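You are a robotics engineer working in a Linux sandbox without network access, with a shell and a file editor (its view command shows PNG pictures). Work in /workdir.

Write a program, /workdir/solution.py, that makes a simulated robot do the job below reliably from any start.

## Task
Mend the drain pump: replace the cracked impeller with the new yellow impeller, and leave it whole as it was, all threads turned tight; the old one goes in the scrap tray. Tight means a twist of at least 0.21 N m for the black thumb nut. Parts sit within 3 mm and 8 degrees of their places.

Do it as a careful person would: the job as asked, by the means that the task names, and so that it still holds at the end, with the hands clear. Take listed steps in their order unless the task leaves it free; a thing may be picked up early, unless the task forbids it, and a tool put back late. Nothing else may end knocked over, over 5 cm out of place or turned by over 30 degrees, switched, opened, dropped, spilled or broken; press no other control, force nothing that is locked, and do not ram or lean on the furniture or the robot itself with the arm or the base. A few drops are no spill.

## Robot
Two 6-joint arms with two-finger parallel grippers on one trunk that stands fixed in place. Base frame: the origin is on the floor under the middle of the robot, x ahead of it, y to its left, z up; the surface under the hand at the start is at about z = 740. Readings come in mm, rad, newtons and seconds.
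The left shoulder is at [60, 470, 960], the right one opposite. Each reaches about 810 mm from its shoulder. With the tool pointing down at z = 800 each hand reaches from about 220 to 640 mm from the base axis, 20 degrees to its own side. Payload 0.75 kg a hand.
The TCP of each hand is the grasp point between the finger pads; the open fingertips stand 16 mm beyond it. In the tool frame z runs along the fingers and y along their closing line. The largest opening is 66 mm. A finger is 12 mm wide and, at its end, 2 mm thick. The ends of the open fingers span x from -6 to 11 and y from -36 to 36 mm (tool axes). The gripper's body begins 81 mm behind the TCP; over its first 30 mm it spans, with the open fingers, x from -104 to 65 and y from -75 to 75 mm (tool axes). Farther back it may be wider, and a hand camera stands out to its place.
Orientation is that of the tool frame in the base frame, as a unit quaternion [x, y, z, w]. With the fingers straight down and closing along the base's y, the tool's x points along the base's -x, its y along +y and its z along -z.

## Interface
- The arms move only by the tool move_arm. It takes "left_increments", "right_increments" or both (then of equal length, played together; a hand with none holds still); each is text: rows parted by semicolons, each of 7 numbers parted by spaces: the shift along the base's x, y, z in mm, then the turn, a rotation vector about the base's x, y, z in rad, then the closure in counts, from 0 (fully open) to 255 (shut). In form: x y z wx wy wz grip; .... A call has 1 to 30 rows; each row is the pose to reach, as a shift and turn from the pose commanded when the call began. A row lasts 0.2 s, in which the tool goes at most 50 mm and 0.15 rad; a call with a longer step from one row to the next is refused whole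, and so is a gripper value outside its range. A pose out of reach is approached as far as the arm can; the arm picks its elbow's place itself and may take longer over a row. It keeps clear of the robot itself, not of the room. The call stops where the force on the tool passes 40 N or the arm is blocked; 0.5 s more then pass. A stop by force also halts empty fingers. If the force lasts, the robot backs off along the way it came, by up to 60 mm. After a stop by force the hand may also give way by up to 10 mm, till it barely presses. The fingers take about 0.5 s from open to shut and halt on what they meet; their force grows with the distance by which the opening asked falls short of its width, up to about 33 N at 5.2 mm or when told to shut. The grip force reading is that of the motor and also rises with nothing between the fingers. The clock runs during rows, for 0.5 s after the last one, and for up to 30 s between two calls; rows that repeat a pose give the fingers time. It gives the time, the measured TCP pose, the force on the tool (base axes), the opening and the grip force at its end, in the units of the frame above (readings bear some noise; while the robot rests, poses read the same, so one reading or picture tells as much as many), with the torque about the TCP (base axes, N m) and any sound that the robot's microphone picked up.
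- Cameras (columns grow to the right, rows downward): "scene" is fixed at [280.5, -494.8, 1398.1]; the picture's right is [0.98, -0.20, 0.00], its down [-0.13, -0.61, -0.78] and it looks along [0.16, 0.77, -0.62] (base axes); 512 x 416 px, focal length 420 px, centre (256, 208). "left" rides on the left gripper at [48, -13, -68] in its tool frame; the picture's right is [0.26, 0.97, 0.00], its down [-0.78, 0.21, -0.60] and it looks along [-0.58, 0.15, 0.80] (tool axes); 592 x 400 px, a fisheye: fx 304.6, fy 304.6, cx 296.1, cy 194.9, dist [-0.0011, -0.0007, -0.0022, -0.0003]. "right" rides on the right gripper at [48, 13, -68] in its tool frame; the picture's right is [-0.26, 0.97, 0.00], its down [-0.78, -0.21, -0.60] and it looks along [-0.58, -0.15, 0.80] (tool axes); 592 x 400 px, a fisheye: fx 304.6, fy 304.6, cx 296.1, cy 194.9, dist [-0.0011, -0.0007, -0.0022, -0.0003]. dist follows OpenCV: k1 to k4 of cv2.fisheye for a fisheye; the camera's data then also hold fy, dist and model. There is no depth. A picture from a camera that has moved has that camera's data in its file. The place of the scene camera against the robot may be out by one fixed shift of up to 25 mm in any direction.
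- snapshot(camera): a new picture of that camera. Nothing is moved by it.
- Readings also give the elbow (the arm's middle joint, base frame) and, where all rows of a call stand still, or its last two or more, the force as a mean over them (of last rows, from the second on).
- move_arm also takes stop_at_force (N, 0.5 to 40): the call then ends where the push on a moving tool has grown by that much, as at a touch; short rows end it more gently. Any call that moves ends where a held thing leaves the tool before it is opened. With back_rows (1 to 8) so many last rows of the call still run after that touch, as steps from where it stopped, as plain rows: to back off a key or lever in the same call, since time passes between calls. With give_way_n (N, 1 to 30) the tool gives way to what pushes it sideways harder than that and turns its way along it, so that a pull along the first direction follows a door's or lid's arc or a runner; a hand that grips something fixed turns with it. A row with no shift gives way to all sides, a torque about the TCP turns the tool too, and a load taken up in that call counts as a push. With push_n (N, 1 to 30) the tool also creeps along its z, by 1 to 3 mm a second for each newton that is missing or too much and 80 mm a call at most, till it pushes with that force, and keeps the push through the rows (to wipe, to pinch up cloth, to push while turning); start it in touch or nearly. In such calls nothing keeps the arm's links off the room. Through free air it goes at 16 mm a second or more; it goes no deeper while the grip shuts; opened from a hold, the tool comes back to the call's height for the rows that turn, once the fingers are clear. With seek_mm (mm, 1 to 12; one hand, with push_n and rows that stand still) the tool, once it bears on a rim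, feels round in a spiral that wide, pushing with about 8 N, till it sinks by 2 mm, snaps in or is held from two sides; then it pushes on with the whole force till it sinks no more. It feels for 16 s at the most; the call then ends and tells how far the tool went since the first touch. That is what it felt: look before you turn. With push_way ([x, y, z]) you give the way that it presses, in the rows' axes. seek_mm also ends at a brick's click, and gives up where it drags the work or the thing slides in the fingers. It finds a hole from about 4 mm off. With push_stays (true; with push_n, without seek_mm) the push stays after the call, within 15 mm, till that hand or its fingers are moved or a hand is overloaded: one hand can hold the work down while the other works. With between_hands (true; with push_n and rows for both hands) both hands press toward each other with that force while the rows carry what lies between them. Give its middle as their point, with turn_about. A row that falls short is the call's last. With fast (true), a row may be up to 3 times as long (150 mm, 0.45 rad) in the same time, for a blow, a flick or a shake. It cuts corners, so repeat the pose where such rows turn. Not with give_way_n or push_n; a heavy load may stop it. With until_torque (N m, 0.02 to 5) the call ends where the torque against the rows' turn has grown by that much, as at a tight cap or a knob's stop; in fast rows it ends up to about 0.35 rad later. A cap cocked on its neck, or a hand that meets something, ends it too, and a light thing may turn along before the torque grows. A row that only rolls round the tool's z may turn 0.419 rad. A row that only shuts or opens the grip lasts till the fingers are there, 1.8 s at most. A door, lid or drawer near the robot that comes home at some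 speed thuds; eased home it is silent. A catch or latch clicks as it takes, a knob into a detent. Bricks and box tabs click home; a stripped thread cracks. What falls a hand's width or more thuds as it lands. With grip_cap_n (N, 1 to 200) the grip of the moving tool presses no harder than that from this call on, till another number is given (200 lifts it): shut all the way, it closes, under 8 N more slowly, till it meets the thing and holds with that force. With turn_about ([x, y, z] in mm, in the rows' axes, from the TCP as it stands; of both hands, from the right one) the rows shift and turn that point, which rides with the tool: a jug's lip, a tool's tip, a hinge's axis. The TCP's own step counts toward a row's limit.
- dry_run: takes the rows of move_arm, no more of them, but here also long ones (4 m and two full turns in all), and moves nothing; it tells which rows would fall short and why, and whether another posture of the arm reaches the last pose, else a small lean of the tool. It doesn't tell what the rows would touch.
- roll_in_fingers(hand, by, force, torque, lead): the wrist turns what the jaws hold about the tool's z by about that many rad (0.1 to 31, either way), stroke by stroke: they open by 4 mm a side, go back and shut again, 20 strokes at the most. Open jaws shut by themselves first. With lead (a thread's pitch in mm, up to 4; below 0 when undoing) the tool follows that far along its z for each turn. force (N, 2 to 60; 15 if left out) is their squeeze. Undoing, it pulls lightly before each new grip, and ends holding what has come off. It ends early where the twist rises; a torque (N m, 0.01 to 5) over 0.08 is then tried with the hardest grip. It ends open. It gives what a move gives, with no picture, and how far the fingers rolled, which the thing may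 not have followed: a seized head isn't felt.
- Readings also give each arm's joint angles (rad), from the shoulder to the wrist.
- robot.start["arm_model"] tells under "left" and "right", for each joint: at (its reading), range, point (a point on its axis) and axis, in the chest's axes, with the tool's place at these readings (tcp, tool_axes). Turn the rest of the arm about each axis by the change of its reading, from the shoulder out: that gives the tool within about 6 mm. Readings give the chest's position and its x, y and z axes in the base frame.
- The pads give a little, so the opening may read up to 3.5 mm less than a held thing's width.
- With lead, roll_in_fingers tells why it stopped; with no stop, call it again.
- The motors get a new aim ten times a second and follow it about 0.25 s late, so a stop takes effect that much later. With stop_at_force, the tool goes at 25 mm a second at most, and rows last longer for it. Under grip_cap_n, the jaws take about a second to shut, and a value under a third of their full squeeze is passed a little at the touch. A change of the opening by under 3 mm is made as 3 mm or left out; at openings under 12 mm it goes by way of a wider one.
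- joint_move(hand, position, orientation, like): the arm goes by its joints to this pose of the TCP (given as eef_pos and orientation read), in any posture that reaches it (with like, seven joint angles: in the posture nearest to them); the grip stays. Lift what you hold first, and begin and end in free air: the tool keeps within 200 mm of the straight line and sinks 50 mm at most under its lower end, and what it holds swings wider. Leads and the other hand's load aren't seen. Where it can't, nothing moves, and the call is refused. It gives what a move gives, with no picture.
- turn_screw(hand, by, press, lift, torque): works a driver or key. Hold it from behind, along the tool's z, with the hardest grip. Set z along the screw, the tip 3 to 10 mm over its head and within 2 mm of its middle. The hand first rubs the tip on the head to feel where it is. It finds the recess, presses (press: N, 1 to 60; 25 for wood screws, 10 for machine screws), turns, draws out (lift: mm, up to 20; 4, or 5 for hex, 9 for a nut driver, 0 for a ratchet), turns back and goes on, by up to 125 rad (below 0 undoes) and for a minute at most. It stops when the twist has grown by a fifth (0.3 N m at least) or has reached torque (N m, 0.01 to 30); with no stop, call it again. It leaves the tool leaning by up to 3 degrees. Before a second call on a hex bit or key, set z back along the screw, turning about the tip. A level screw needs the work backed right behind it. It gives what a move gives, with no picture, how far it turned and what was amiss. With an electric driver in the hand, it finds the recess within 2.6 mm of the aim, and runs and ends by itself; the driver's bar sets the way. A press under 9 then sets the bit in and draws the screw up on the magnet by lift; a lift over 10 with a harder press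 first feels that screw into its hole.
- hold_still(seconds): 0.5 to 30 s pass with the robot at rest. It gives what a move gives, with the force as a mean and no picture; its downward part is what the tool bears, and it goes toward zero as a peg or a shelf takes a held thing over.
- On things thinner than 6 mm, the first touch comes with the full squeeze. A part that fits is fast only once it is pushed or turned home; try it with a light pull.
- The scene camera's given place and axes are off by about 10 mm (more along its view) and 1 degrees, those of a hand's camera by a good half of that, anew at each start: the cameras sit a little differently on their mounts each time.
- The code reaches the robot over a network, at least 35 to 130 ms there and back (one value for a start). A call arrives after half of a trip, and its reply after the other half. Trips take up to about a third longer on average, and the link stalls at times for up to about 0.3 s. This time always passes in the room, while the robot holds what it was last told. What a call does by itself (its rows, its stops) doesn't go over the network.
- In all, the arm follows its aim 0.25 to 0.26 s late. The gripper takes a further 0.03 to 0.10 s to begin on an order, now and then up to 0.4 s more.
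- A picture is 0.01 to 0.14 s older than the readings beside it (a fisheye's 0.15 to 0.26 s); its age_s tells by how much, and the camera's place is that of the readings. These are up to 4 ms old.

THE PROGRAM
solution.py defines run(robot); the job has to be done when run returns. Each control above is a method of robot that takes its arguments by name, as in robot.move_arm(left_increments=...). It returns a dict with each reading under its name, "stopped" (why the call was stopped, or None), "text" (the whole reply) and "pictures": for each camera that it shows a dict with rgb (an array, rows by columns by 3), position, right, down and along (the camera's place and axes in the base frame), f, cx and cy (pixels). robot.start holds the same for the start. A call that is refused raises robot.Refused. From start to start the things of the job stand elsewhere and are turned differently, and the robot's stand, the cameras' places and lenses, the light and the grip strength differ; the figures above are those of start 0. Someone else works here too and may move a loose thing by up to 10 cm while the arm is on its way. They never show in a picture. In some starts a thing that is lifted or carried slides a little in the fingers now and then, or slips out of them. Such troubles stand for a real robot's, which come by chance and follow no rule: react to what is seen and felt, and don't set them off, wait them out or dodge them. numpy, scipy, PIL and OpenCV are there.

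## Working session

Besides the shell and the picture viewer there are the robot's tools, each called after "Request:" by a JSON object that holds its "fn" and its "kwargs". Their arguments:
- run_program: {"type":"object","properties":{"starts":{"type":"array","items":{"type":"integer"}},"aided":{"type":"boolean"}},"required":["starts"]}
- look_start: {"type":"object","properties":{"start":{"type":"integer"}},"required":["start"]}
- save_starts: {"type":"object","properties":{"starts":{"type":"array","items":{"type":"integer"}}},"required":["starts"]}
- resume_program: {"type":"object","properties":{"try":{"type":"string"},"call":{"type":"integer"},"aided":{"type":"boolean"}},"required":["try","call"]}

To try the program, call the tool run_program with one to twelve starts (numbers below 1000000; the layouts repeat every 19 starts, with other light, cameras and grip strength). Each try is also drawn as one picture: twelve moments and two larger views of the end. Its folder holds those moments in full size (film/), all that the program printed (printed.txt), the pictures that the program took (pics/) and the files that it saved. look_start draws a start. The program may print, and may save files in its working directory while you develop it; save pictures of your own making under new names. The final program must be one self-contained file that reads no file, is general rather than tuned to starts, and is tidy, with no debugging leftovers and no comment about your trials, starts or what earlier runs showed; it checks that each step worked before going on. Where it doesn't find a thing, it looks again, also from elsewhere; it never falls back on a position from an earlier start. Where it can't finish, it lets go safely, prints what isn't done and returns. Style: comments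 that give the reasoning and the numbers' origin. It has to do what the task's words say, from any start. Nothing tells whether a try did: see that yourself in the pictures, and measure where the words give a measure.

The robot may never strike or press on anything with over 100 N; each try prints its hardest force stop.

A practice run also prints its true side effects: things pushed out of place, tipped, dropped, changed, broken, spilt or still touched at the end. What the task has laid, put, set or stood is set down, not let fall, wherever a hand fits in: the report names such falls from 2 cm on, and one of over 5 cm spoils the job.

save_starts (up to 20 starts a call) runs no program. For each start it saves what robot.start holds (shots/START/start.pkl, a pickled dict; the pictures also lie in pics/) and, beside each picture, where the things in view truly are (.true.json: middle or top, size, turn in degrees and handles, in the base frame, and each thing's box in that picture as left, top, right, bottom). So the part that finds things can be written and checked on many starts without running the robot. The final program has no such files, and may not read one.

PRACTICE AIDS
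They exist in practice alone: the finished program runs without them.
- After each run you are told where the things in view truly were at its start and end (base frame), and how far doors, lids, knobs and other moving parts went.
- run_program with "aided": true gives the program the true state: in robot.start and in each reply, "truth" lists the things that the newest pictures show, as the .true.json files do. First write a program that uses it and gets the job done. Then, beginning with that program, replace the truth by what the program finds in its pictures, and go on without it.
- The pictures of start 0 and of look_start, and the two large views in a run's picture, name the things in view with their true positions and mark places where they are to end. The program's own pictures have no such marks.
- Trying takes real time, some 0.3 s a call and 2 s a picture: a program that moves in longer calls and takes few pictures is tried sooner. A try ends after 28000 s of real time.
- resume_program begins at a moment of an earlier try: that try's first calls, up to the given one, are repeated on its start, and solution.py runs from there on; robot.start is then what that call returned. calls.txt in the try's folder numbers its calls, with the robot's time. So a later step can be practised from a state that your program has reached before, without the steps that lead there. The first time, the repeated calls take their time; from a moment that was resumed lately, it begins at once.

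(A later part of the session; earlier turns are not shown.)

```bash
cd /workdir/dev; ls; wc -l src/*.py; cat mk.sh; cat src/10_math.py src/20_solids.py src/30_models.py
```

```text
__pycache__
ba.py
ba0.py
ba2.py
base0.py
chain.py
crop.py
e1.py
e10.py
e11.py
e12.py
e2.py
e3.py
e4.py
e5.py
e6.py
e7.py
e8.py
e9.py
fing0.py
fing1.py
fing2.py
fr1.py
geo.py
h2.py
harness.py
imp1.py
kin1.py
kin2.py
last.sh
lib1.py
mk.sh
mont.py
off.py
poses0.pkl
poses1.pkl
poses2.pkl
poses3.pkl
pump1.py
pump2.py
pump3.py
src
t1.py
t2.py
t3.py
t4.py
t5.py
t6.py
t7.py
t8.py
vis.py
   86 src/10_math.py
   96 src/20_solids.py
   84 src/30_models.py
  251 src/40_vision.py
  322 src/50_arm.py
  202 src/60_world.py
  228 src/70_handling.py
  251 src/80_job.py
 1520 total
#!/bin/bash
# usage: mk.sh exp.py  -> dev solution;  mk.sh -> final solution
cd /workdir/dev
if [ -n "$1" ]; then cat src/[0-8]*.py harness.py h2.py $1 > ../solution.py; else cat src/*.py > ../solution.py; fi
python3 -m py_compile ../solution.py
import copy
from collections import namedtuple

import cv2
import numpy as np
from scipy.spatial import ConvexHull
from scipy.spatial.transform import Rotation

# ----------------------------------------------------------------------------- poses
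# Poses are 4 x 4 matrices; lengths are in mm, angles in rad.

DOWN = np.diag([-1.0, 1.0, -1.0])      # fingers straight down, closing along y
UP = np.array([0.0, 0.0, 1.0])


def turn(v):
    """Rotation matrix of a rotation vector."""
    return cv2.Rodrigues(np.array(v, float))[0]


def rotvec(R):
    return Rotation.from_matrix(R[:3, :3]).as_rotvec()


def pose(p=(0, 0, 0), R=None):
    T = np.eye(4)
    T[:3, 3] = p
    if R is not None:
        T[:3, :3] = R
    return T


def upright(p, yaw=0.0):
    return pose(p, turn(yaw * UP))


def yaw_of(T):
    return np.arctan2(T[1, 0], T[0, 0])


def tilt_of(T):
    """Angle between a frame's z and the vertical, whichever way up it is."""
    return np.arccos(min(1.0, abs(T[2, 2])))


def inv(T):
    return pose(-T[:3, :3].T @ T[:3, 3], T[:3, :3].T)


def apply(T, points):
    return np.asarray(points, float) @ T[:3, :3].T + T[:3, 3]


def nudge(x):
    """Pose of a shift and a rotation vector."""
    return pose(x[:3], turn(x[3:]))


def gap(A, B):
    """Shift and turn, in base axes, that take pose B to pose A."""
    return np.r_[A[:3, 3] - B[:3, 3], rotvec(A[:3, :3] @ B[:3, :3].T)]


def offset(T, x):
    """Pose T shifted and turned about its own origin, in base axes; undoes gap."""
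    return pose(T[:3, 3] + x[:3], turn(x[3:]) @ T[:3, :3])


def raised(T, dz):
    return pose(dz * UP) @ T


def unit(v):
    return v / (np.linalg.norm(v, axis=-1, keepdims=True) + 1e-12)


def wrap(angle, period=2 * np.pi):
    return (angle + period / 2) % period - period / 2


def squared_up(M):
    """Nearest rotation to axes that were given with few digits."""
    U, _, V = np.linalg.svd(M)
    return U @ V


# ----------------------------------------------------------------------------- shapes

# Colours as (brightness, red - blue, green - magenta), typical of the cameras' pictures.
# Only their differences are used, so exposure and colour cast matter little.
CHANNELS = np.array([[1 / 3, 1 / 3, 1 / 3], [1, 0, -1], [-0.5, 1, -0.5]], np.float32)
PAINT = {'bench': (135, -40, 3), 'wood': (160, 100, 15), 'black': (50, 2, 0), 'white': (200, 5, 1),
         'orange': (125, 150, -30), 'brass': (85, 90, 0), 'steel': (150, 8, 0), 'hole': (35, 15, 0),
         'yellow': (165, 150, 45), 'red': (100, 140, -65), 'finger': (42, 2, 0), 'bore': (110, 8, 0),
         'brown': (110, 70, 5), 'seal': (95, 110, -35)}


class Solid:
    """A convex body of one colour. Only the outline of a traced solid is used for measuring."""

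    def __init__(self, points, paint, traced=True):
        self.points, self.paint, self.traced = np.array(points, float), paint, traced
        hull = ConvexHull(self.points)
        _, first, face = np.unique(np.round(hull.equations, 5) + 0.0, axis=0, return_index=True, return_inverse=True)
        face = face.ravel()
        self.planes = hull.equations[first]
        self.middle = self.points.mean(0)
        self.radius = np.linalg.norm(self.points - self.middle, axis=1).max()
        # Each edge: its two corners and the two faces that meet there.
        self.edges = np.array([(*np.delete(hull.simplices[a], k), face[a], face[b])
                               for a, around in enumerate(hull.neighbors) for k, b in enumerate(around)
                               if face[a] < face[b]])

    def moved(self, T):
        solid = copy.copy(self)
        solid.points, solid.middle, solid.planes = apply(T, self.points), apply(T, self.middle), self.planes @ inv(T)
        return solid


def moved(solids, T):
    return [s.moved(T) for s in solids]


def ring(x, y, r, n=24):
    """Corners of a polygon that stands in for a circle of radius r."""
    a = np.arange(n) * 2 * np.pi / n
    r *= 1 + (np.pi / n) ** 2 / 3
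    return np.column_stack([x + r * np.cos(a), y + r * np.sin(a)])


def prism(corners, z0, z1, paint, traced=True):
    return Solid([(x, y, z) for z in (z0, z1) for x, y in corners], paint, traced)


def box(x0, x1, y0, y1, z0, z1, paint, traced=True):
    return prism([(x0, y0), (x1, y0), (x1, y1), (x0, y1)], z0, z1, paint, traced)


def lathed(x, y, profile, paint, traced=True):
    """A body of revolution from its radii and heights."""
    n = 32 if profile[0][0] > 18 else 24 if profile[0][0] > 10 else 16
    return Solid([(*p, z) for r, z in profile for p in ring(x, y, r, n)], paint, traced)


def cylinder(x, y, r, z0, z1, paint, traced=True):
    return lathed(x, y, [(r, z0), (r, z1)], paint, traced)


def cast(solids, rays):
    """Depth and number of the first solid that each ray from the origin meets (-1: none)."""
    depth, which = np.full(len(rays), np.inf), np.full(len(rays), -1)
    for k, solid in enumerate(solids):
        near = np.flatnonzero(solid.middle @ solid.middle - np.maximum(rays @ solid.middle, 0) ** 2 < solid.radius ** 2)
        if not len(near):
            continue
        slope = rays[near] @ solid.planes[:, :3].T
        entering = slope < -1e-9
        t = -solid.planes[:, 3] / np.where(entering, slope, np.maximum(slope, 1e-9))
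        enter, leave = np.where(entering, t, 0).max(1), np.where(entering, np.inf, t).min(1)
        hit = (enter < leave) & (enter < depth[near])
        depth[near[hit]], which[near[hit]] = enter[hit], k
    return depth, which


def clearance(these, those, enough):
    """The least gap between two sets of solids, judged by their faces, up to enough; below zero they may overlap."""
    def beyond(a, b):
        return (b.points @ a.planes[:, :3].T + a.planes[:, 3]).min(0).max()

    least = enough
    for a in these:
        for b in those:
            if np.linalg.norm(a.middle - b.middle) - a.radius - b.radius < least:
                least = min(least, max(beyond(a, b), beyond(b, a)))
    return least


def paints(solids):
    """Colours by solid number; number -1 gives the bench."""
    return np.array([PAINT[s.paint] for s in solids] + [PAINT['bench']], float)


# ----------------------------------------------------------------------------- the things
BENCH_Z = 740.0
STUDS = [(-12.0, 54.0), (-12.0, -54.0)]
FLANGE_Z, IMPELLER_Z, NUT_Z = 78.0, 82.0, 108.0
SHAFT_TOP, STUD_TOP = 97.5, 122.0

PUMP = [
    box(-60, 60, -85, 85, 0, 11.3, 'wood'),
    *[cylinder(x, y, 4.1, 12.3, 12.8, 'steel') for x in (-48, 48) for y in (-73, 73)],
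    box(-44, -15, -23, 23, 25, 58, 'orange', False),
    box(-20, 30, -26, 26, 20, 60, 'black', False),
    cylinder(0, 0, 17, 55, 74, 'black', False),
    *[box(-28, 42, s * 27, s * 44, 10, 55, 'wood', False) for s in (-1, 1)],
    prism([(x, s * y) for x, y in ((-32.8, 20.1), (-22.5, 60.9), (-18.1, 63.8), (-2.1, 63.6), (32.5, 20.1))
           for s in (-1, 1)], 72.7, FLANGE_Z, 'black'),
    *[cylinder(x, y, 2.8, FLANGE_Z, STUD_TOP, 'steel', False) for x, y in STUDS],
    cylinder(0, 0, 28.45, FLANGE_Z, 78.85, 'seal'),
    lathed(0, 0, [(24.3, FLANGE_Z), (24.3, 80.45), (23.3, 81.45)], 'black'),
    cylinder(0, 0, 2.8, 81, SHAFT_TOP, 'black', False),
]

HOUSING = [
    cylinder(0, 0, 29, 0, 30.4, 'white'),
    cylinder(0, 0, 15.1, 25, 56.3, 'white'),
    cylinder(0, 0, 12, 55, 56.32, 'bore', False),
    Solid([(x, y, z) for x in (20, 61.6) for y, z in ring(0, 14.4, 9.5, 16)], 'white'),
    *[cylinder(x, y, 8.5, 0, 30, 'white') for x, y in STUDS],
    *[prism([(x * t + d * 1.8, y * t + d * np.sign(y) * 0.4) for t in (0.4, 0.95) for d in (-1, 1)], 0, 30.1, 'white')
      for x, y in STUDS],
]

NUT = [
    cylinder(0, 0, 7.5, 0, 7.2, 'brass', False),
    cylinder(0, 0, 13.4, 7.1, 17, 'black'),
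    cylinder(0, 0, 4.76, 16, 17.02, 'brass'),
    cylinder(0, 0, 2.6, 16, 17.04, 'hole', False),
]

TRAY_FLOOR = 4.0
TRAY = [
    box(-60, 60, -50, 50, 0, TRAY_FLOOR, 'red', False),
    *[box(s * 62, s * 65, -47, 47, 0, 30, 'red') for s in (-1, 1)],
    *[box(-57, 57, s * 52, s * 55, 0, 30, 'red') for s in (-1, 1)],
    *[prism(np.array([(65, 47), (62.7, 52.7), (57, 55), (57, 50), (60, 47)]) * [a, b], 0, 30, 'red')
      for a in (-1, 1) for b in (-1, 1)],
]


def leaflet(y0, y1):
    """The leaflet's sheet, leaning back from its foot on the y axis."""
    return [Solid([(0.6 * z + d, y, z) for z in (0, 290) for d in (0, 3) for y in (y0, y1)], 'white')]


def impeller(paint):
    return [cylinder(0, 0, 20.35, 0, 2.6, paint), lathed(0, 0, [(7.3, 1), (7.3, 25), (5.3, 28.6)], paint),
            box(-19.9, 19.9, -1.37, 1.37, 1, 13.4, paint), box(-1.37, 1.37, -19.9, 19.9, 1, 13.4, paint)]


def finger(side):
    """One finger in tool axes with the jaws shut: the wedge, the bulge behind it and the root."""
    wedge = [(8.28, 0.2, 16.05), (-1.38, -0.08, 15.52), (8.28, 1.68, 16.05), (-1.38, 1.68, 15.02),
             (19.87, 6.0, -39.83), (19.45, 26.26, -39.83), (-21.78, 5.65, -40.27), (-18.78, 26.26, -40.24)]
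    bulge = [(x, y - slope * (z + 52), z) for y, slope in ((7.2, 0.107), (26.5, 0.3)) for x, z in ring(20.3, -50.4, 8.5, 16)]
    root = [(x, y, z) for x in (-23, 19) for y, z in ((6, -40), (21, -40), (8, -60), (27, -60), (9, -75), (27, -75))]
    return [Solid(np.array(points) * [1, side, 1], 'finger', points is wedge) for points in (wedge, bulge, root)]


FINGERS = {side: finger(side) for side in (-1, 1)}


def fingers(opening):
    return [s for side in (-1, 1) for s in moved(FINGERS[side], pose([0, side * opening / 2, 0]))]




# The gripper's body within the bounds that the robot's description gives: the rail, the box on its bracket, the camera.
GRIPPER = [prism([(x, s * y) for x, y in ((-30, 75), (30, 75), (65, 30)) for s in (-1, 1)], -160, -81, 'finger'),
           box(-104, -30, -28, 28, -160, -81, 'finger'), box(33, 63, -27, 27, -81, -55, 'finger')]
PAD = np.array([0, 0, 11.0])            # where the pads bear, in tool axes

# How a part is held: the pads' height over its base, the opening on the way in, and the width read in the grip.
Hold = namedtuple('Hold', 'height opening width')
NUT_HOLD, HOUSING_HOLD, IMPELLER_HOLD = Hold(9.5, 42, 26.4), Hold(41, 48, 29), Hold(20.5, 34, 13.6)
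```

```bash
cd /workdir/dev; cat src/40_vision.py
```

```text
# ----------------------------------------------------------------------------- measuring in pictures

class Picture:
    def __init__(self, data):
        self.f = np.array([data['f'], data.get('fy', data['f'])])
        self.centre = np.array([data['cx'], data['cy']])
        self.dist = data.get('dist')
        self.given = pose(data['position'], squared_up(np.column_stack([data['right'], data['down'], data['along']])))
        self.colours = data['rgb'].astype(np.float32) @ CHANNELS.T
        self.size = np.array(self.colours.shape[1::-1])
        # The blue bench fills much of every picture: its brightness stands for the exposure.
        y = self.colours[..., 0]
        bench = (self.colours[..., 1] < -0.04 * y) & (y > 70) & (y < 225)
        self.bench = np.median(self.colours[bench], axis=0) if bench.sum() > 500 else np.array(PAINT['bench'])

    def bend(self, angle):
        k, a2 = self.dist, angle * angle
        return 1 + a2 * (k[0] + a2 * (k[1] + a2 * (k[2] + a2 * k[3])))

    def project(self, P):
        """Pixels of points given in the camera's frame."""
        if self.dist is None:
            return self.centre + self.f * P[..., :2] / np.maximum(P[..., 2:], 1.0)
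        r = np.hypot(P[..., 0], P[..., 1]) + 1e-12
        angle = np.minimum(np.arctan2(r, P[..., 2]), 1.6)       # the lens formula holds no farther out
        return self.centre + self.f * P[..., :2] * (angle * self.bend(angle) / r)[..., None]

    def rays(self, uv):
        xy = (np.asarray(uv, float) - self.centre) / self.f
        if self.dist is None:
            return unit(np.concatenate([xy, np.ones_like(xy[..., :1])], -1))
        d = np.linalg.norm(xy, axis=-1, keepdims=True) + 1e-12
        angle = d / self.bend(d / self.bend(d))
        return np.concatenate([xy / d * np.sin(angle), np.cos(angle)], -1)

    def inside(self, uv, margin):
        ok = ((uv > margin) & (uv < self.size - 1 - margin)).all(-1)
        if self.dist is not None:                               # a fisheye's corners are black
            ok &= np.linalg.norm(uv - self.centre, axis=-1) < 305 - margin
        return ok

    def covered(self, solids):
        """Mask of the pixels that these solids hide or that show nothing, with 4 px to spare."""
        grid = np.stack(np.meshgrid(np.arange(2, self.size[0], 4), np.arange(2, self.size[1], 4)), -1)
        flat = grid.reshape(-1, 2)
        mask = (cast(solids, self.rays(flat))[1] >= 0) | ~self.inside(flat, 0)
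        mask = cv2.dilate(mask.reshape(grid.shape[:2]).astype(np.uint8), np.ones((3, 3), np.uint8))
        return cv2.resize(mask, self.size.tolist(), interpolation=cv2.INTER_NEAREST) > 0

    def painted(self, paint):
        """Mask of the pixels that are nearer to this paint than to any other of the scene's main ones."""
        def hue(c, level):
            y = c[..., :1]
            return np.concatenate([c[..., 1:] * [1, 2] / (y + 25), 0.4 * np.log((y + 10) / (level + 10))], -1)

        names = ['bench', 'black', 'white', 'yellow', 'red', 'wood', 'orange']
        marks = hue(np.array([PAINT[name] for name in names]), PAINT['bench'][0])
        marks[0] = hue(self.bench, self.bench[0])
        seen = hue(cv2.GaussianBlur(self.colours, (0, 0), 1), self.bench[0])
        return (seen @ marks.T - (marks ** 2).sum(1) / 2).argmax(-1) == names.index(paint)


def sample(image, uv):
    out = cv2.remap(image, uv.astype(np.float32), None, cv2.INTER_LINEAR, borderMode=cv2.BORDER_REPLICATE)
    return out.reshape(uv.shape[:-1] + (-1,))


def tones(colours, level):
    """Warmth and lightness against the bench's brightness, each clipped so that shading counts little."""
    y = colours[..., 0]
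    return np.stack([np.clip((colours[..., 1] / (y + 25) - 0.1) / 0.3, -1, 1),
                     np.clip(np.log((y + 10) / (level + 10)) / 0.7, -1, 0.6)], -1).astype(np.float32)


class View:
    """A body in one picture. place(x) gives its pose in the camera's frame for the unknowns x.

    The other solids, given in the camera's frame, may hide it or lie behind it; what the
    blind ones cover is not looked at.
    """

    def __init__(self, picture, body, place, others=(), blind=()):
        self.picture, self.body, self.place = picture, body, place
        self.others, self.blind = list(others), list(blind)

    def outline(self, x):
        """Every 4 px along the body's visible outline: point, pixel, outward normal and step in colour."""
        pic, T = self.picture, self.place(x)
        body, rows = moved(self.body, T), [np.zeros((0, 10))]
        for k, solid in enumerate(body):
            front = solid.planes[:, 3] > 0
            edges = solid.edges[front[solid.edges[:, 2]] != front[solid.edges[:, 3]]]
            if not solid.traced or not len(edges):
                continue
            a, b = solid.points[edges[:, 0]], solid.points[edges[:, 1]]
            length = np.linalg.norm(pic.project(a) - pic.project(b), axis=1).clip(1e-6, 800)
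            ends = np.cumsum(length)
            at = np.arange(2, ends[-1], 4)
            i = np.searchsorted(ends, at)
            t = ((ends[i] - at) / length[i])[:, None]
            out = unit(np.cross(a[i], b[i]))
            out *= -np.sign(out @ solid.middle)[:, None]
            rows.append(np.column_stack([a[i] * t + b[i] * (1 - t), unit(b[i] - a[i]), out, np.full(len(i), k)]))
        rows = np.vstack(rows)
        P, along, out, own = rows[:, :3], rows[:, 3:6], rows[:, 6:9], rows[:, 9]
        uv = pic.project(P)
        normal = unit(pic.project(P + 0.1 * along) - uv)[:, ::-1] * [1, -1]
        normal *= np.sign(((pic.project(P + 0.1 * out) - uv) * normal).sum(1))[:, None]
        # An edge is of use where nothing hides it and each side keeps its colour for 2 px.
        solids = body + self.others + self.blind
        depth, which = cast(solids, pic.rays(np.vstack([uv + d * normal for d in (-2, -0.7, 0.7, 2.5)])))
        depth, which = depth.reshape(4, -1), which.reshape(4, -1)
        colour = paints(solids)[which]
        step = colour[1] - colour[2]
        ok = (which[1] == own) & (colour[0] == colour[1]).all(1) & (colour[2] == colour[3]).all(1)
        ok &= (np.linalg.norm(step, axis=1) > 35) & (depth[2] > np.linalg.norm(P, axis=1) - 3) & pic.inside(uv, 5)
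        return apply(inv(T), P[ok]), uv[ok], normal[ok], step[ok]

    def edges(self, x, reach):
        """The outline's points with the pixels where the picture has that step, and how clear it is (0 to 1)."""
        P, uv, normal, step = self.outline(x)
        if not len(P):
            return P, uv, normal, np.zeros(0)
        s = np.arange(-reach - 1, reach + 1.01, 0.5)
        line, along = uv[:, None] + s[:, None] * normal[:, None], normal[:, None, ::-1] * [1, -1]
        profile = sum(sample(self.picture.colours, line + d * along) for d in (-1, 0, 1)) / 3
        weight = step * [0.5, 1, 1]                             # shadows change brightness more than hue
        value = np.einsum('nsc,nc->ns', profile, weight / (weight * step).sum(1, keepdims=True))
        drop, s = value[:, :-4] - value[:, 4:], s[2:-2]
        peak = (drop[:, 1:-1] >= drop[:, :-2]) & (drop[:, 1:-1] > drop[:, 2:])
        i = np.where(peak, drop[:, 1:-1] * (1 - 0.5 * (s[1:-1] / reach) ** 2), -1).argmax(1) + 1
        n = np.arange(len(i))
        a, b, c = drop[n, i - 1], drop[n, i], drop[n, i + 1]
        found = peak[n, i - 1] & (b > 0.1)
        shift = np.where(found, s[i] + 0.25 * (a - c) / np.minimum(a - 2 * b + c, -1e-6), 0)
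        return P, uv + shift[:, None] * normal, normal, np.where(found, np.minimum(b / 0.3, 1), 0)

    def patch(self, x, count=700, rim=12):
        """Points on the body and on a rim around it, with the tones expected there."""
        pic, T = self.picture, self.place(x)
        body = moved(self.body, T)
        uv = pic.project(np.vstack([s.points for s in body]))
        rim = min(rim, 0.2 * np.ptp(uv, axis=0).max())
        low, high = np.maximum(uv.min(0) - rim, 0), np.minimum(uv.max(0) + rim, pic.size)
        if (high - low).min() < 6:
            return None
        d = np.sqrt(np.prod(high - low) / count)
        grid = np.stack(np.meshgrid(np.arange(low[0], high[0], d), np.arange(low[1], high[1], d)), -1)
        rays, solids = pic.rays(grid.reshape(-1, 2)), body + self.others
        depth, which = cast(solids, rays)
        own = (which >= 0) & (which < len(body))
        if own.sum() < 10:
            return None
        kernel = np.ones((2 * int(np.ceil(rim / d)) + 1,) * 2, np.uint8)
        keep = cv2.dilate(own.reshape(grid.shape[:2]).astype(np.uint8), kernel).ravel() > 0
        P = rays * np.where(own, depth, np.median(depth[own]))[:, None]
        return apply(inv(T), P[keep]), tones(paints(solids)[which[keep]], PAINT['bench'][0])

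    def search(self, x, root, rounds=7, count=200):
        """Coarse match of coloured areas by the cross-entropy method; root is a square root of x's covariance."""
        pic = self.picture
        seen = np.dstack([tones(pic.colours, pic.bench[0]), pic.covered(self.blind).astype(np.float32)])
        # However many unknowns there are, a pose has six directions: search along those only.
        T = self.place(x)
        effect = np.column_stack([gap(self.place(x + d / 100), T) * [1, 1, 1, 50, 50, 50] for d in root.T])
        basis = root @ np.linalg.svd(effect, full_matrices=False)[2].T
        rng, mean, cov = np.random.default_rng(0), np.zeros(basis.shape[1]), np.eye(basis.shape[1])
        for k in range(rounds):
            if k % 2 == 0:
                patch = self.patch(x + basis @ mean)
                if patch is None:
                    return x, np.inf
            z = rng.multivariate_normal(mean, cov, count * (3 if k == 0 else 1))
            z[0] = mean
            uv = pic.project(np.stack([apply(self.place(x + basis @ v), patch[0]) for v in z]))
            got = sample(cv2.GaussianBlur(seen, (0, 0), max(1.0, 4 - k)), uv)
            unseen = np.maximum(got[..., 2], ~pic.inside(uv, 0))
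            miss = np.minimum(((got[..., :2] - patch[1]) ** 2).sum(-1), 2)
            cost = ((1 - unseen) * miss + 0.7 * unseen).mean(1) + 0.002 * (z ** 2).sum(1)
            best = z[np.argsort(cost)[:16]]
            mean = best[:5].mean(0)
            cov = (best - mean).T @ (best - mean) / len(best) + 0.1 * cov
        return x + basis @ mean, cost.min()


class Fit:
    """Moves the unknowns from start till the views' outlines lie on the pictures' edges.

    mean and root give what was known before. The result is x with its covariance, the
    number of outline points that matched within a pixel, and their share of all.
    """

    def __init__(self, views, start, mean, root, reaches):
        z, eye = np.linalg.solve(root, start - mean), np.eye(len(mean))
        for reach in reaches:
            found = [(view, *view.edges(mean + root @ z, reach)) for view in views]

            def misses(z):
                return np.concatenate([((view.picture.project(apply(view.place(mean + root @ z), P)) - uv) * n).sum(1)
                                       for view, P, uv, n, _ in found])

            clear, miss = np.concatenate([f[-1] for f in found]), misses(z)
            J = np.column_stack([(misses(z + d / 1000) - miss) * 1000 for d in eye])
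            step = 0 * z
            for scale in reach / np.array([2, 3, 4, 5]):        # outliers count less and less
                w = clear / (1 + ((miss + J @ step) / max(scale, 0.5)) ** 2) / max(1.0, reach / 2) ** 2
                information = J.T @ (J * w[:, None]) + eye
                step = -np.linalg.solve(information, J.T @ (w * miss) + z)
            z = z + step
        matched = (clear > 0) & (np.abs(miss + J @ step) < 1)
        self.x, self.cov = mean + root @ z, root @ np.linalg.inv(information) @ root.T
        self.count, self.share = matched.sum(), matched.sum() / max(1, len(matched))
        self.surprise = np.linalg.norm(z)


class Belief:
    """One Gaussian over named groups of unknowns, so that a picture of one thing corrects the others too."""

    def __init__(self):
        self.mean, self.cov, self.slots = np.zeros(0), np.zeros((0, 0)), {}

    def __getitem__(self, name):
        return self.mean[self.slots[name]]

    def forget(self, name, sigma, keep=0.0):
        """Lets a group fall back toward zero with this spread; keep is the part that stays."""
        if name not in self.slots:
            self.slots[name] = len(self.mean) + np.arange(len(sigma))
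            self.mean, self.cov = np.pad(self.mean, (0, len(sigma))), np.pad(self.cov, (0, len(sigma)))
        i = self.slots[name]
        self.mean[i] *= keep
        self.cov[i] *= keep
        self.cov[:, i] *= keep
        self.cov[i, i] += (1 - keep ** 2) * np.square(sigma)

    def loosen(self, name, sigma):
        self.cov[self.slots[name], self.slots[name]] += np.square(sigma)

    def part(self, names):
        """Numbers, mean and square root of the covariance of these groups."""
        i = np.concatenate([self.slots[name] for name in names])
        return i, self.mean[i], np.linalg.cholesky(self.cov[np.ix_(i, i)])

    def absorb(self, i, fit):
        before = self.cov[np.ix_(i, i)]
        gain = np.linalg.solve(before, self.cov[i]).T
        self.mean += gain @ (fit.x - self.mean[i])
        self.cov += gain @ (fit.cov - before) @ gain.T
        self.cov = (self.cov + self.cov.T) / 2
```

```bash
cd /workdir/dev; cat src/50_arm.py
```

```text
# ----------------------------------------------------------------------------- the arms

JOINTS = [0, 1, 3, 4, 5, 6]            # the third of the seven readings is a dummy
OPEN = 66.0
MM_PER_RAD = np.array([1, 1, 1, 200, 200, 200.0])      # a turn weighs as it moves the tool, 200 mm from the wrist
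# How far a joint's command must lead before the joint follows, and how far the joint sags; at 450 mm of reach.
BAND = np.array([4.5, 13, 8, 2, 1, 4]) / 1000
SAG = np.array([0, -18, -8, 0, 0, 0]) / 1000
STIFFNESS = np.array([240, 240, 240, 45, 45, 20]) * 1000.0      # N mm per rad that a blocked joint lags
TOUCH = 7.0                             # N: friction alone reads up to 5 N going up or down
# The readings' errors act like offsets of the six joints, a shift, and a small rest that is local to a posture.
LASTING_ERROR = [0.02, 0.01, 0.015, 0.045, 0.03, 0.045, 4, 4, 6]
LOCAL_ERROR = [0.5, 0.5, 0.5, 0.002, 0.002, 0.002]
# The left hand camera in tool axes, as the pictures' data give it; the right one is its mirror image.
MOUNT = pose([48.8, -11.9, -67.4], squared_up([[0.2563, -0.7758, -0.5765], [0.9666, 0.2059, 0.1527], [0.0002, -0.5964, 0.8027]]))


class Trouble(Exception):
    """A step did not go as it should; the text says what was seen or felt."""


def counts(opening):
    return int(round(255 * (1 - opening / OPEN)))


class Chain:
    """An arm's kinematics, from robot.start['arm_model']."""

    def __init__(self, model, chest):
        self.zero, self.range = np.array(model['at'])[JOINTS], np.array(model['range'])[JOINTS]
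        self.axes = unit(np.array(model['axis'])[JOINTS]) @ chest[:3, :3].T
        self.points = apply(chest, np.array(model['point'])[JOINTS])
        self.tool = chest @ pose(model['tcp'], squared_up(np.array(model['tool_axes']).T))
        self.shoulder = self.points[1]
        self.hand_length = np.linalg.norm(self.tool[:3, 3] - self.points[4])
        self.stretch = np.linalg.norm(self.points[2] - self.points[1]) + np.linalg.norm(self.points[4] - self.points[2])

    def forward(self, q):
        """The tool's pose and its Jacobian."""
        T, axes, points = np.eye(4), [], []
        for axis, point, angle in zip(self.axes, self.points, q - self.zero):
            axes.append(T[:3, :3] @ axis)
            points.append(apply(T, point))
            R = turn(axis * angle)
            T = T @ pose(point - R @ point, R)
        T = T @ self.tool
        return T, np.vstack([np.cross(axes, T[:3, 3] - np.array(points)).T, np.transpose(axes)])

    def inverse(self, T, q, hold=0.0):
        """Joint angles for pose T, next to q; hold (mm per rad) keeps them near q where T says little."""
        seed = q = np.array(q, float)
        for _ in range(40):
            F, J = self.forward(q)
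            J = J * MM_PER_RAD[:, None]
            step = np.linalg.solve(J.T @ J + np.eye(6) * (9 + hold ** 2), J.T @ (gap(T, F) * MM_PER_RAD) + hold ** 2 * (seed - q))
            q = q + step / max(1, np.abs(step).max() / 0.3)
            if np.abs(step).max() < 2e-5:
                break
        return q

    def slack(self, T):
        """How far the wrist stays inside the arm's full stretch at this tool pose."""
        return self.stretch - np.linalg.norm(T[:3, 3] - self.hand_length * T[:3, 2] - self.shoulder)

    def posture(self, T):
        """Joint angles for pose T with the elbow up and the last joint within half a turn of its middle."""
        def bearing(p):
            return np.arctan2(*(p - self.shoulder)[1::-1])

        q = np.array([0, 0.5, 1.3, 0, 1.35, 0])               # hand down at mid reach
        q[0] = self.zero[0] + self.axes[0, 2] * wrap(bearing(T[:3, 3]) - bearing(self.points[4]))
        F, J = self.forward(q)
        q[5] = rotvec(T[:3, :3] @ F[:3, :3].T) @ J[3:, 5]
        q = self.inverse(T, q)
        q[5] = wrap(q[5])
        return q


class Arm:
    """Moves a hand to true poses, making up for the readings' errors and the joints' friction."""

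    def __init__(self, robot, side, belief):
        self.robot, self.side, self.belief = robot, side, belief
        start = robot.start
        self.chain = Chain(start['arm_model'][side], pose(start['chest position'], squared_up(np.transpose(start['chest axes']))))
        self.mount = MOUNT if side == 'left' else np.diag([1, -1, 1, 1.0]) @ MOUNT @ np.diag([-1, 1, 1, 1.0])
        self.eye = self.mount                                   # where the camera truly sits
        self.lasting, self.local = side + ' lasting', side + ' local'
        belief.forget(self.lasting, LASTING_ERROR)
        belief.forget(self.local, LOCAL_ERROR)
        self.grip, self.held, self.sag = 0, None, SAG
        self.take(start)
        self.aim, self.last_seen = self.q, self.read

    def take(self, reply):
        side = self.side
        self.reply = reply
        self.read = pose(reply[side + '_eef_pos'], Rotation.from_quat(reply[side + '_orientation']).as_matrix())
        self.q = self.chain.inverse(self.read, np.array(reply[side + '_joint angles'])[JOINTS], hold=80)
        self.width = reply[side + '_gripper_width']
        self.force, self.torque = np.array(reply[side + '_force']), np.array(reply[side + '_torque'])
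        return reply

    def load(self, q):
        """Sag and friction of the two lifting joints grow with the reach."""
        reach = np.linalg.norm((self.chain.forward(q)[0][:3, 3] - self.chain.shoulder)[:2]) / 450
        return np.array([1, reach, reach, 1, 1, 1])

    def easy(self, q):
        """The command that holds the arm at q without pushing."""
        return q + self.sag * self.load(q)

    def sync(self):
        """Rows count from the commanded pose, which no reading gives. A move by joints sets it to a known one."""
        self.aim = self.easy(self.q)
        T = self.chain.forward(self.aim)[0]
        self.take(self.robot.joint_move(hand=self.side, position=T[:3, 3].tolist(),
                                        orientation=Rotation.from_matrix(T[:3, :3]).as_quat().tolist(),
                                        like=list(self.reply[self.side + '_joint angles'])))

    def error_map(self, q):
        """Matrix from the lasting and local errors to the tool's shift and turn in this posture."""
        return np.hstack([self.chain.forward(q)[1], np.eye(6)[:, :3], np.eye(6)])

    def error(self, q):
        return self.error_map(q) @ np.r_[self.belief[self.lasting], self.belief[self.local]]

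    @property
    def tool(self):
        """The tool's true pose."""
        return offset(self.read, self.error(self.q))

    def tool_at(self, q):
        return offset(self.chain.forward(q)[0], self.error(q))

    def joints_for(self, T, seed=None):
        """The joint readings at which the tool is truly at T."""
        q = self.chain.posture(T) if seed is None else seed
        for _ in range(2):
            q = self.chain.inverse(offset(T, -self.error(q)), q)
        return q

    def spare_reach(self, T):
        """By how much a true pose is within reach, beyond 4 mm that keep the elbow bent."""
        return self.chain.slack(pose(-self.belief[self.lasting][6:]) @ T) - 4

    def eased(self, T, point=(0, 0, 0)):
        """Pose T, leaned toward the shoulder about this point of the tool as far as the reach needs."""
        pivot = pose(apply(T, point))
        axis = unit(np.cross(T[:3, 3] - self.chain.shoulder, UP))
        for lean in np.arange(0, 0.7, 0.005):
            leaned = pivot @ pose(R=turn(lean * axis)) @ inv(pivot) @ T
            if self.spare_reach(leaned) >= 0:
                return leaned
        raise Trouble('the place is out of reach')

    def facing(self, p, roll=0.0):
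        """The pose at p with the fingers down and the last joint at about this angle."""
        return pose(p, turn((np.arctan2(*(p - self.chain.shoulder)[1::-1]) + roll) * UP) @ DOWN)

    def play(self, aims, grips=None):
        """Commands these joint angles, one row each, in as many calls as they need."""
        grips = grips or [self.grip] * len(aims)
        for k in range(0, len(aims), 30):
            start, rows = self.chain.forward(self.aim)[0], [np.zeros(7)]
            for aim, grip in zip(aims[k:k + 30], grips[k:]):
                row = np.r_[gap(self.chain.forward(aim)[0], start), grip]
                if np.linalg.norm(row[3:6] - rows[-1][3:6]) > 3:   # past half a turn the rotation vector flips over
                    row[3:6] -= 2 * np.pi * unit(row[3:6])
                rows.append(row)
            text = '; '.join('%.2f %.2f %.2f %.5f %.5f %.5f %d' % tuple(row) for row in rows[1:])
            reply = self.take(self.robot.move_arm(**{self.side + '_increments': text}))
            self.aim, self.grip = aim, grip
            why = reply['stopped'] or ('a pose was out of reach' if 'out of reach' in reply['text'] else None)
            if why:
                self.sync()
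            if self.held and self.grip == 255 and self.width < 4:
                why = 'the %s slipped out of the fingers' % self.held.name
                self.held.lose()
                self.held = None
            if why:
                raise Trouble(why)

    def sweep(self, aims, rest=0):
        """Like play, with rows put in where a step would be longer than a row may be."""
        rows = [self.aim]
        for aim in aims:
            step = gap(self.chain.forward(aim)[0], self.chain.forward(rows[-1])[0])
            n = int(np.ceil(max(np.linalg.norm(step[:3]) / 44, np.linalg.norm(step[3:]) / 0.14, abs(aim - rows[-1])[5] / 1.5, 1e-6)))
            rows += list(np.linspace(rows[-1], aim, n + 1)[1:])
        self.play(rows[1:] + rows[-1:] * rest)

    def follow(self, path):
        """Takes the joints along a path through free air, leading each by its friction band in the way that it goes."""
        aims, way, anchor, turned_back = [], np.zeros(6), self.q, self.q
        lead = np.clip(self.aim - self.easy(self.q), -BAND - 0.008, BAND + 0.008)
        for q in path:
            moving = np.abs(q - anchor) > 0.004
            turned_back = np.where(moving & (np.sign(q - anchor) != way), anchor, turned_back)
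            way, anchor = np.where(moving, np.sign(q - anchor), way), np.where(moving, q, anchor)
            aims.append(self.easy(q) + np.where(way, way * BAND * self.load(q), lead))
        self.sweep(aims)
        # A joint that has come a good way rests at the edge of its band; what is left over is sag.
        rest = (self.aim - self.easy(self.q)) / self.load(self.q) - way * BAND
        self.sag = self.sag + np.where(way * (self.q - turned_back) > 0.012, 0.5 * np.clip(rest, -0.012, 0.012), 0)

    def line(self, T, step=36.0, start=None, near=False):
        """Joint path on which the TCP goes straight to T while the joints share out the turn."""
        start = self.q if start is None else start
        goal = self.joints_for(T, start if near else None)
        A, B = self.chain.forward(start)[0], self.chain.forward(goal)[0]
        n = int(np.ceil(max(np.linalg.norm(B[:3, 3] - A[:3, 3]) / step, np.abs(goal - start).max() / 0.125,
                            np.linalg.norm(gap(B, A)[3:]) / 0.125, 1e-6)))
        path = []
        for t in np.arange(1, n) / n:
            q = start + t * (goal - start)
            between = pose(A[:3, 3] + t * (B[:3, 3] - A[:3, 3]), self.chain.forward(q)[0][:3, :3])
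            path.append(self.chain.inverse(between, q) if self.chain.slack(between) > 3 else q)
        return path + [goal]

    def go(self, T, point=(0, 0, 0), step=10.0):
        """A short, slow move."""
        self.follow(self.line(self.eased(T, point), step, near=True))

    def wrist_step(self, T, point, miss):
        """The turn of the last three joints that shifts a point of the tool by miss and brings the yaw to T's."""
        J = self.chain.forward(self.q)[1][:, 3:]
        J = np.vstack([(J[:3] + np.cross(J[3:].T, T[:3, :3] @ point).T)[:2], J[5]])
        return np.r_[0, 0, 0, np.linalg.solve(J, np.r_[miss[:2], gap(T, self.tool)[5]])]

    def settle(self, T, point=(0, 0, 0), within=0.8, height=1.5):
        """Corrects till this point of the tool is in its place; the wrist, with the least friction, does the finest part."""
        T = self.eased(T, point)
        for _ in range(12):
            miss, spin = apply(T, point) - apply(self.tool, point), gap(T, self.tool)[3:]
            posed = abs(miss[2]) < height and np.linalg.norm(spin[:2]) < 0.02
            if posed and abs(spin[2]) < 0.02 and np.linalg.norm(miss[:2]) < within:
                return
            if posed and np.linalg.norm(miss[:2]) < 2.5:
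                step = self.wrist_step(T, point, miss)
            else:
                step = self.joints_for(T, self.q) - self.q
            # The command is added to, so a joint that sticks is soon pulled along.
            way = np.sign(step) * (np.abs(step) > 0.002)
            slack = np.maximum(0.6 * BAND * self.load(self.q) - way * (self.aim - self.easy(self.q)), 0)
            self.sweep([self.aim + 0.8 * step + way * slack], rest=1)
        if np.linalg.norm(apply(T, point) - apply(self.tool, point)) > 2 + 2 * height:
            raise Trouble('the hand does not get to its place')

    def slide(self, distance, limit, point=(0, 0, 0), chunk=6.0):
        """Goes straight up (below zero: down) in steps, against a force of up to limit. True if it got all the way."""
        start, sense, trim, wanted = self.tool, np.sign(distance), np.zeros(6), None
        lead, moving, extra = self.aim - self.easy(self.q), True, 0.0
        for count in range(60):
            gone = sense * (apply(self.tool, point) - apply(start, point))[2]
            felt = -sense * self.force[2] if count else 0.0
            if gone > abs(distance) - 1:
                return True
            if felt > max(TOUCH, limit - 2.5) and (not moving or limit <= TOUCH):
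                return False
            step = min(chunk, abs(distance) - gone) if felt < TOUCH else 0.5
            here, q = (self.joints_for(self.eased(raised(start, sense * d), point), self.q) for d in (gone, gone + step))
            # A joint that this motion turns is led by its band; the others keep their commands.
            turned = np.abs(q - here) > 0.0004 * step
            aim = self.easy(q) + np.where(turned, np.sign(q - here) * BAND * self.load(q), lead) + trim
            if felt < TOUCH:
                # In free air the wrist takes out any drift, and a hand that lags is led on farther.
                miss = apply(start, point) - apply(self.tool, point)
                change = 0.6 * self.wrist_step(start, point, miss) * [0, 0, 0, 1, 1, 0]
                change = np.clip(trim + change, -0.015, 0.015) - trim
                trim, aim, wanted = trim + change, aim + change, None
                effort = extra = extra + (0 if moving else 2)
            else:
                # Against a resistance the joints' give is used so that the push is along the way only.
                if wanted is not None and not moving:
                    extra += 0.7 * (wanted - felt)
                wanted = min(felt + 5, limit)
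                effort = wanted - 4 + extra
            before = self.read[2, 3]
            self.sweep([aim + sense * effort * self.chain.forward(q)[1][2] / STIFFNESS], rest=1)
            moving = sense * (self.read[2, 3] - before) > 0.4
        return False

    def relax(self):
        self.sweep([self.easy(self.q)])

    def jaws(self, opening):
        """Opens or shuts the jaws to this width without moving the arm."""
        self.play([self.aim] * 2, [counts(opening)] * 2)

    def roll(self, angle, lift=0.0):
        """Turns the last joint to this angle; the others only follow a thread's lead."""
        aim = np.r_[self.chain.inverse(raised(self.chain.forward(self.aim)[0], lift), self.aim)[:5], angle]
        self.play(np.linspace(self.aim, aim, int(abs(angle - self.aim[5]) / 0.4) + 2)[1:])

    def snapshot(self):
        """A picture and the tool's pose as read. The wait lets the picture, up to 0.26 s old, catch up."""
        self.take(self.robot.hold_still(seconds=0.5))
        picture = Picture(self.robot.snapshot(camera=self.side)['pictures'][self.side])
        travel = np.linalg.norm(gap(self.read, self.last_seen) * MM_PER_RAD)
        self.belief.forget(self.local, LOCAL_ERROR, keep=0.9 * np.exp(-travel / 80))
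        self.last_seen = self.read
        return picture

    def calibrate(self):
        """Finds where the camera truly sits from the fingers' outlines at three openings."""
        def place(x):
            return inv(pose(x[:3]) @ self.mount @ pose(R=turn(x[3:])))

        views = []
        for opening in (20, 42, OPEN):
            self.jaws(opening)
            picture = self.snapshot()
            views.append(View(picture, fingers(self.width), place))
        mean, root = np.zeros(6), np.diag([5, 5, 5, 0.01, 0.01, 0.01])
        fit = Fit(views, views[-1].search(mean, root)[0], mean, root, (20, 12, 8, 5, 3, 2, 2))
        if fit.share < 0.75:
            return False
        self.eye = inv(place(fit.x))
        return True
```

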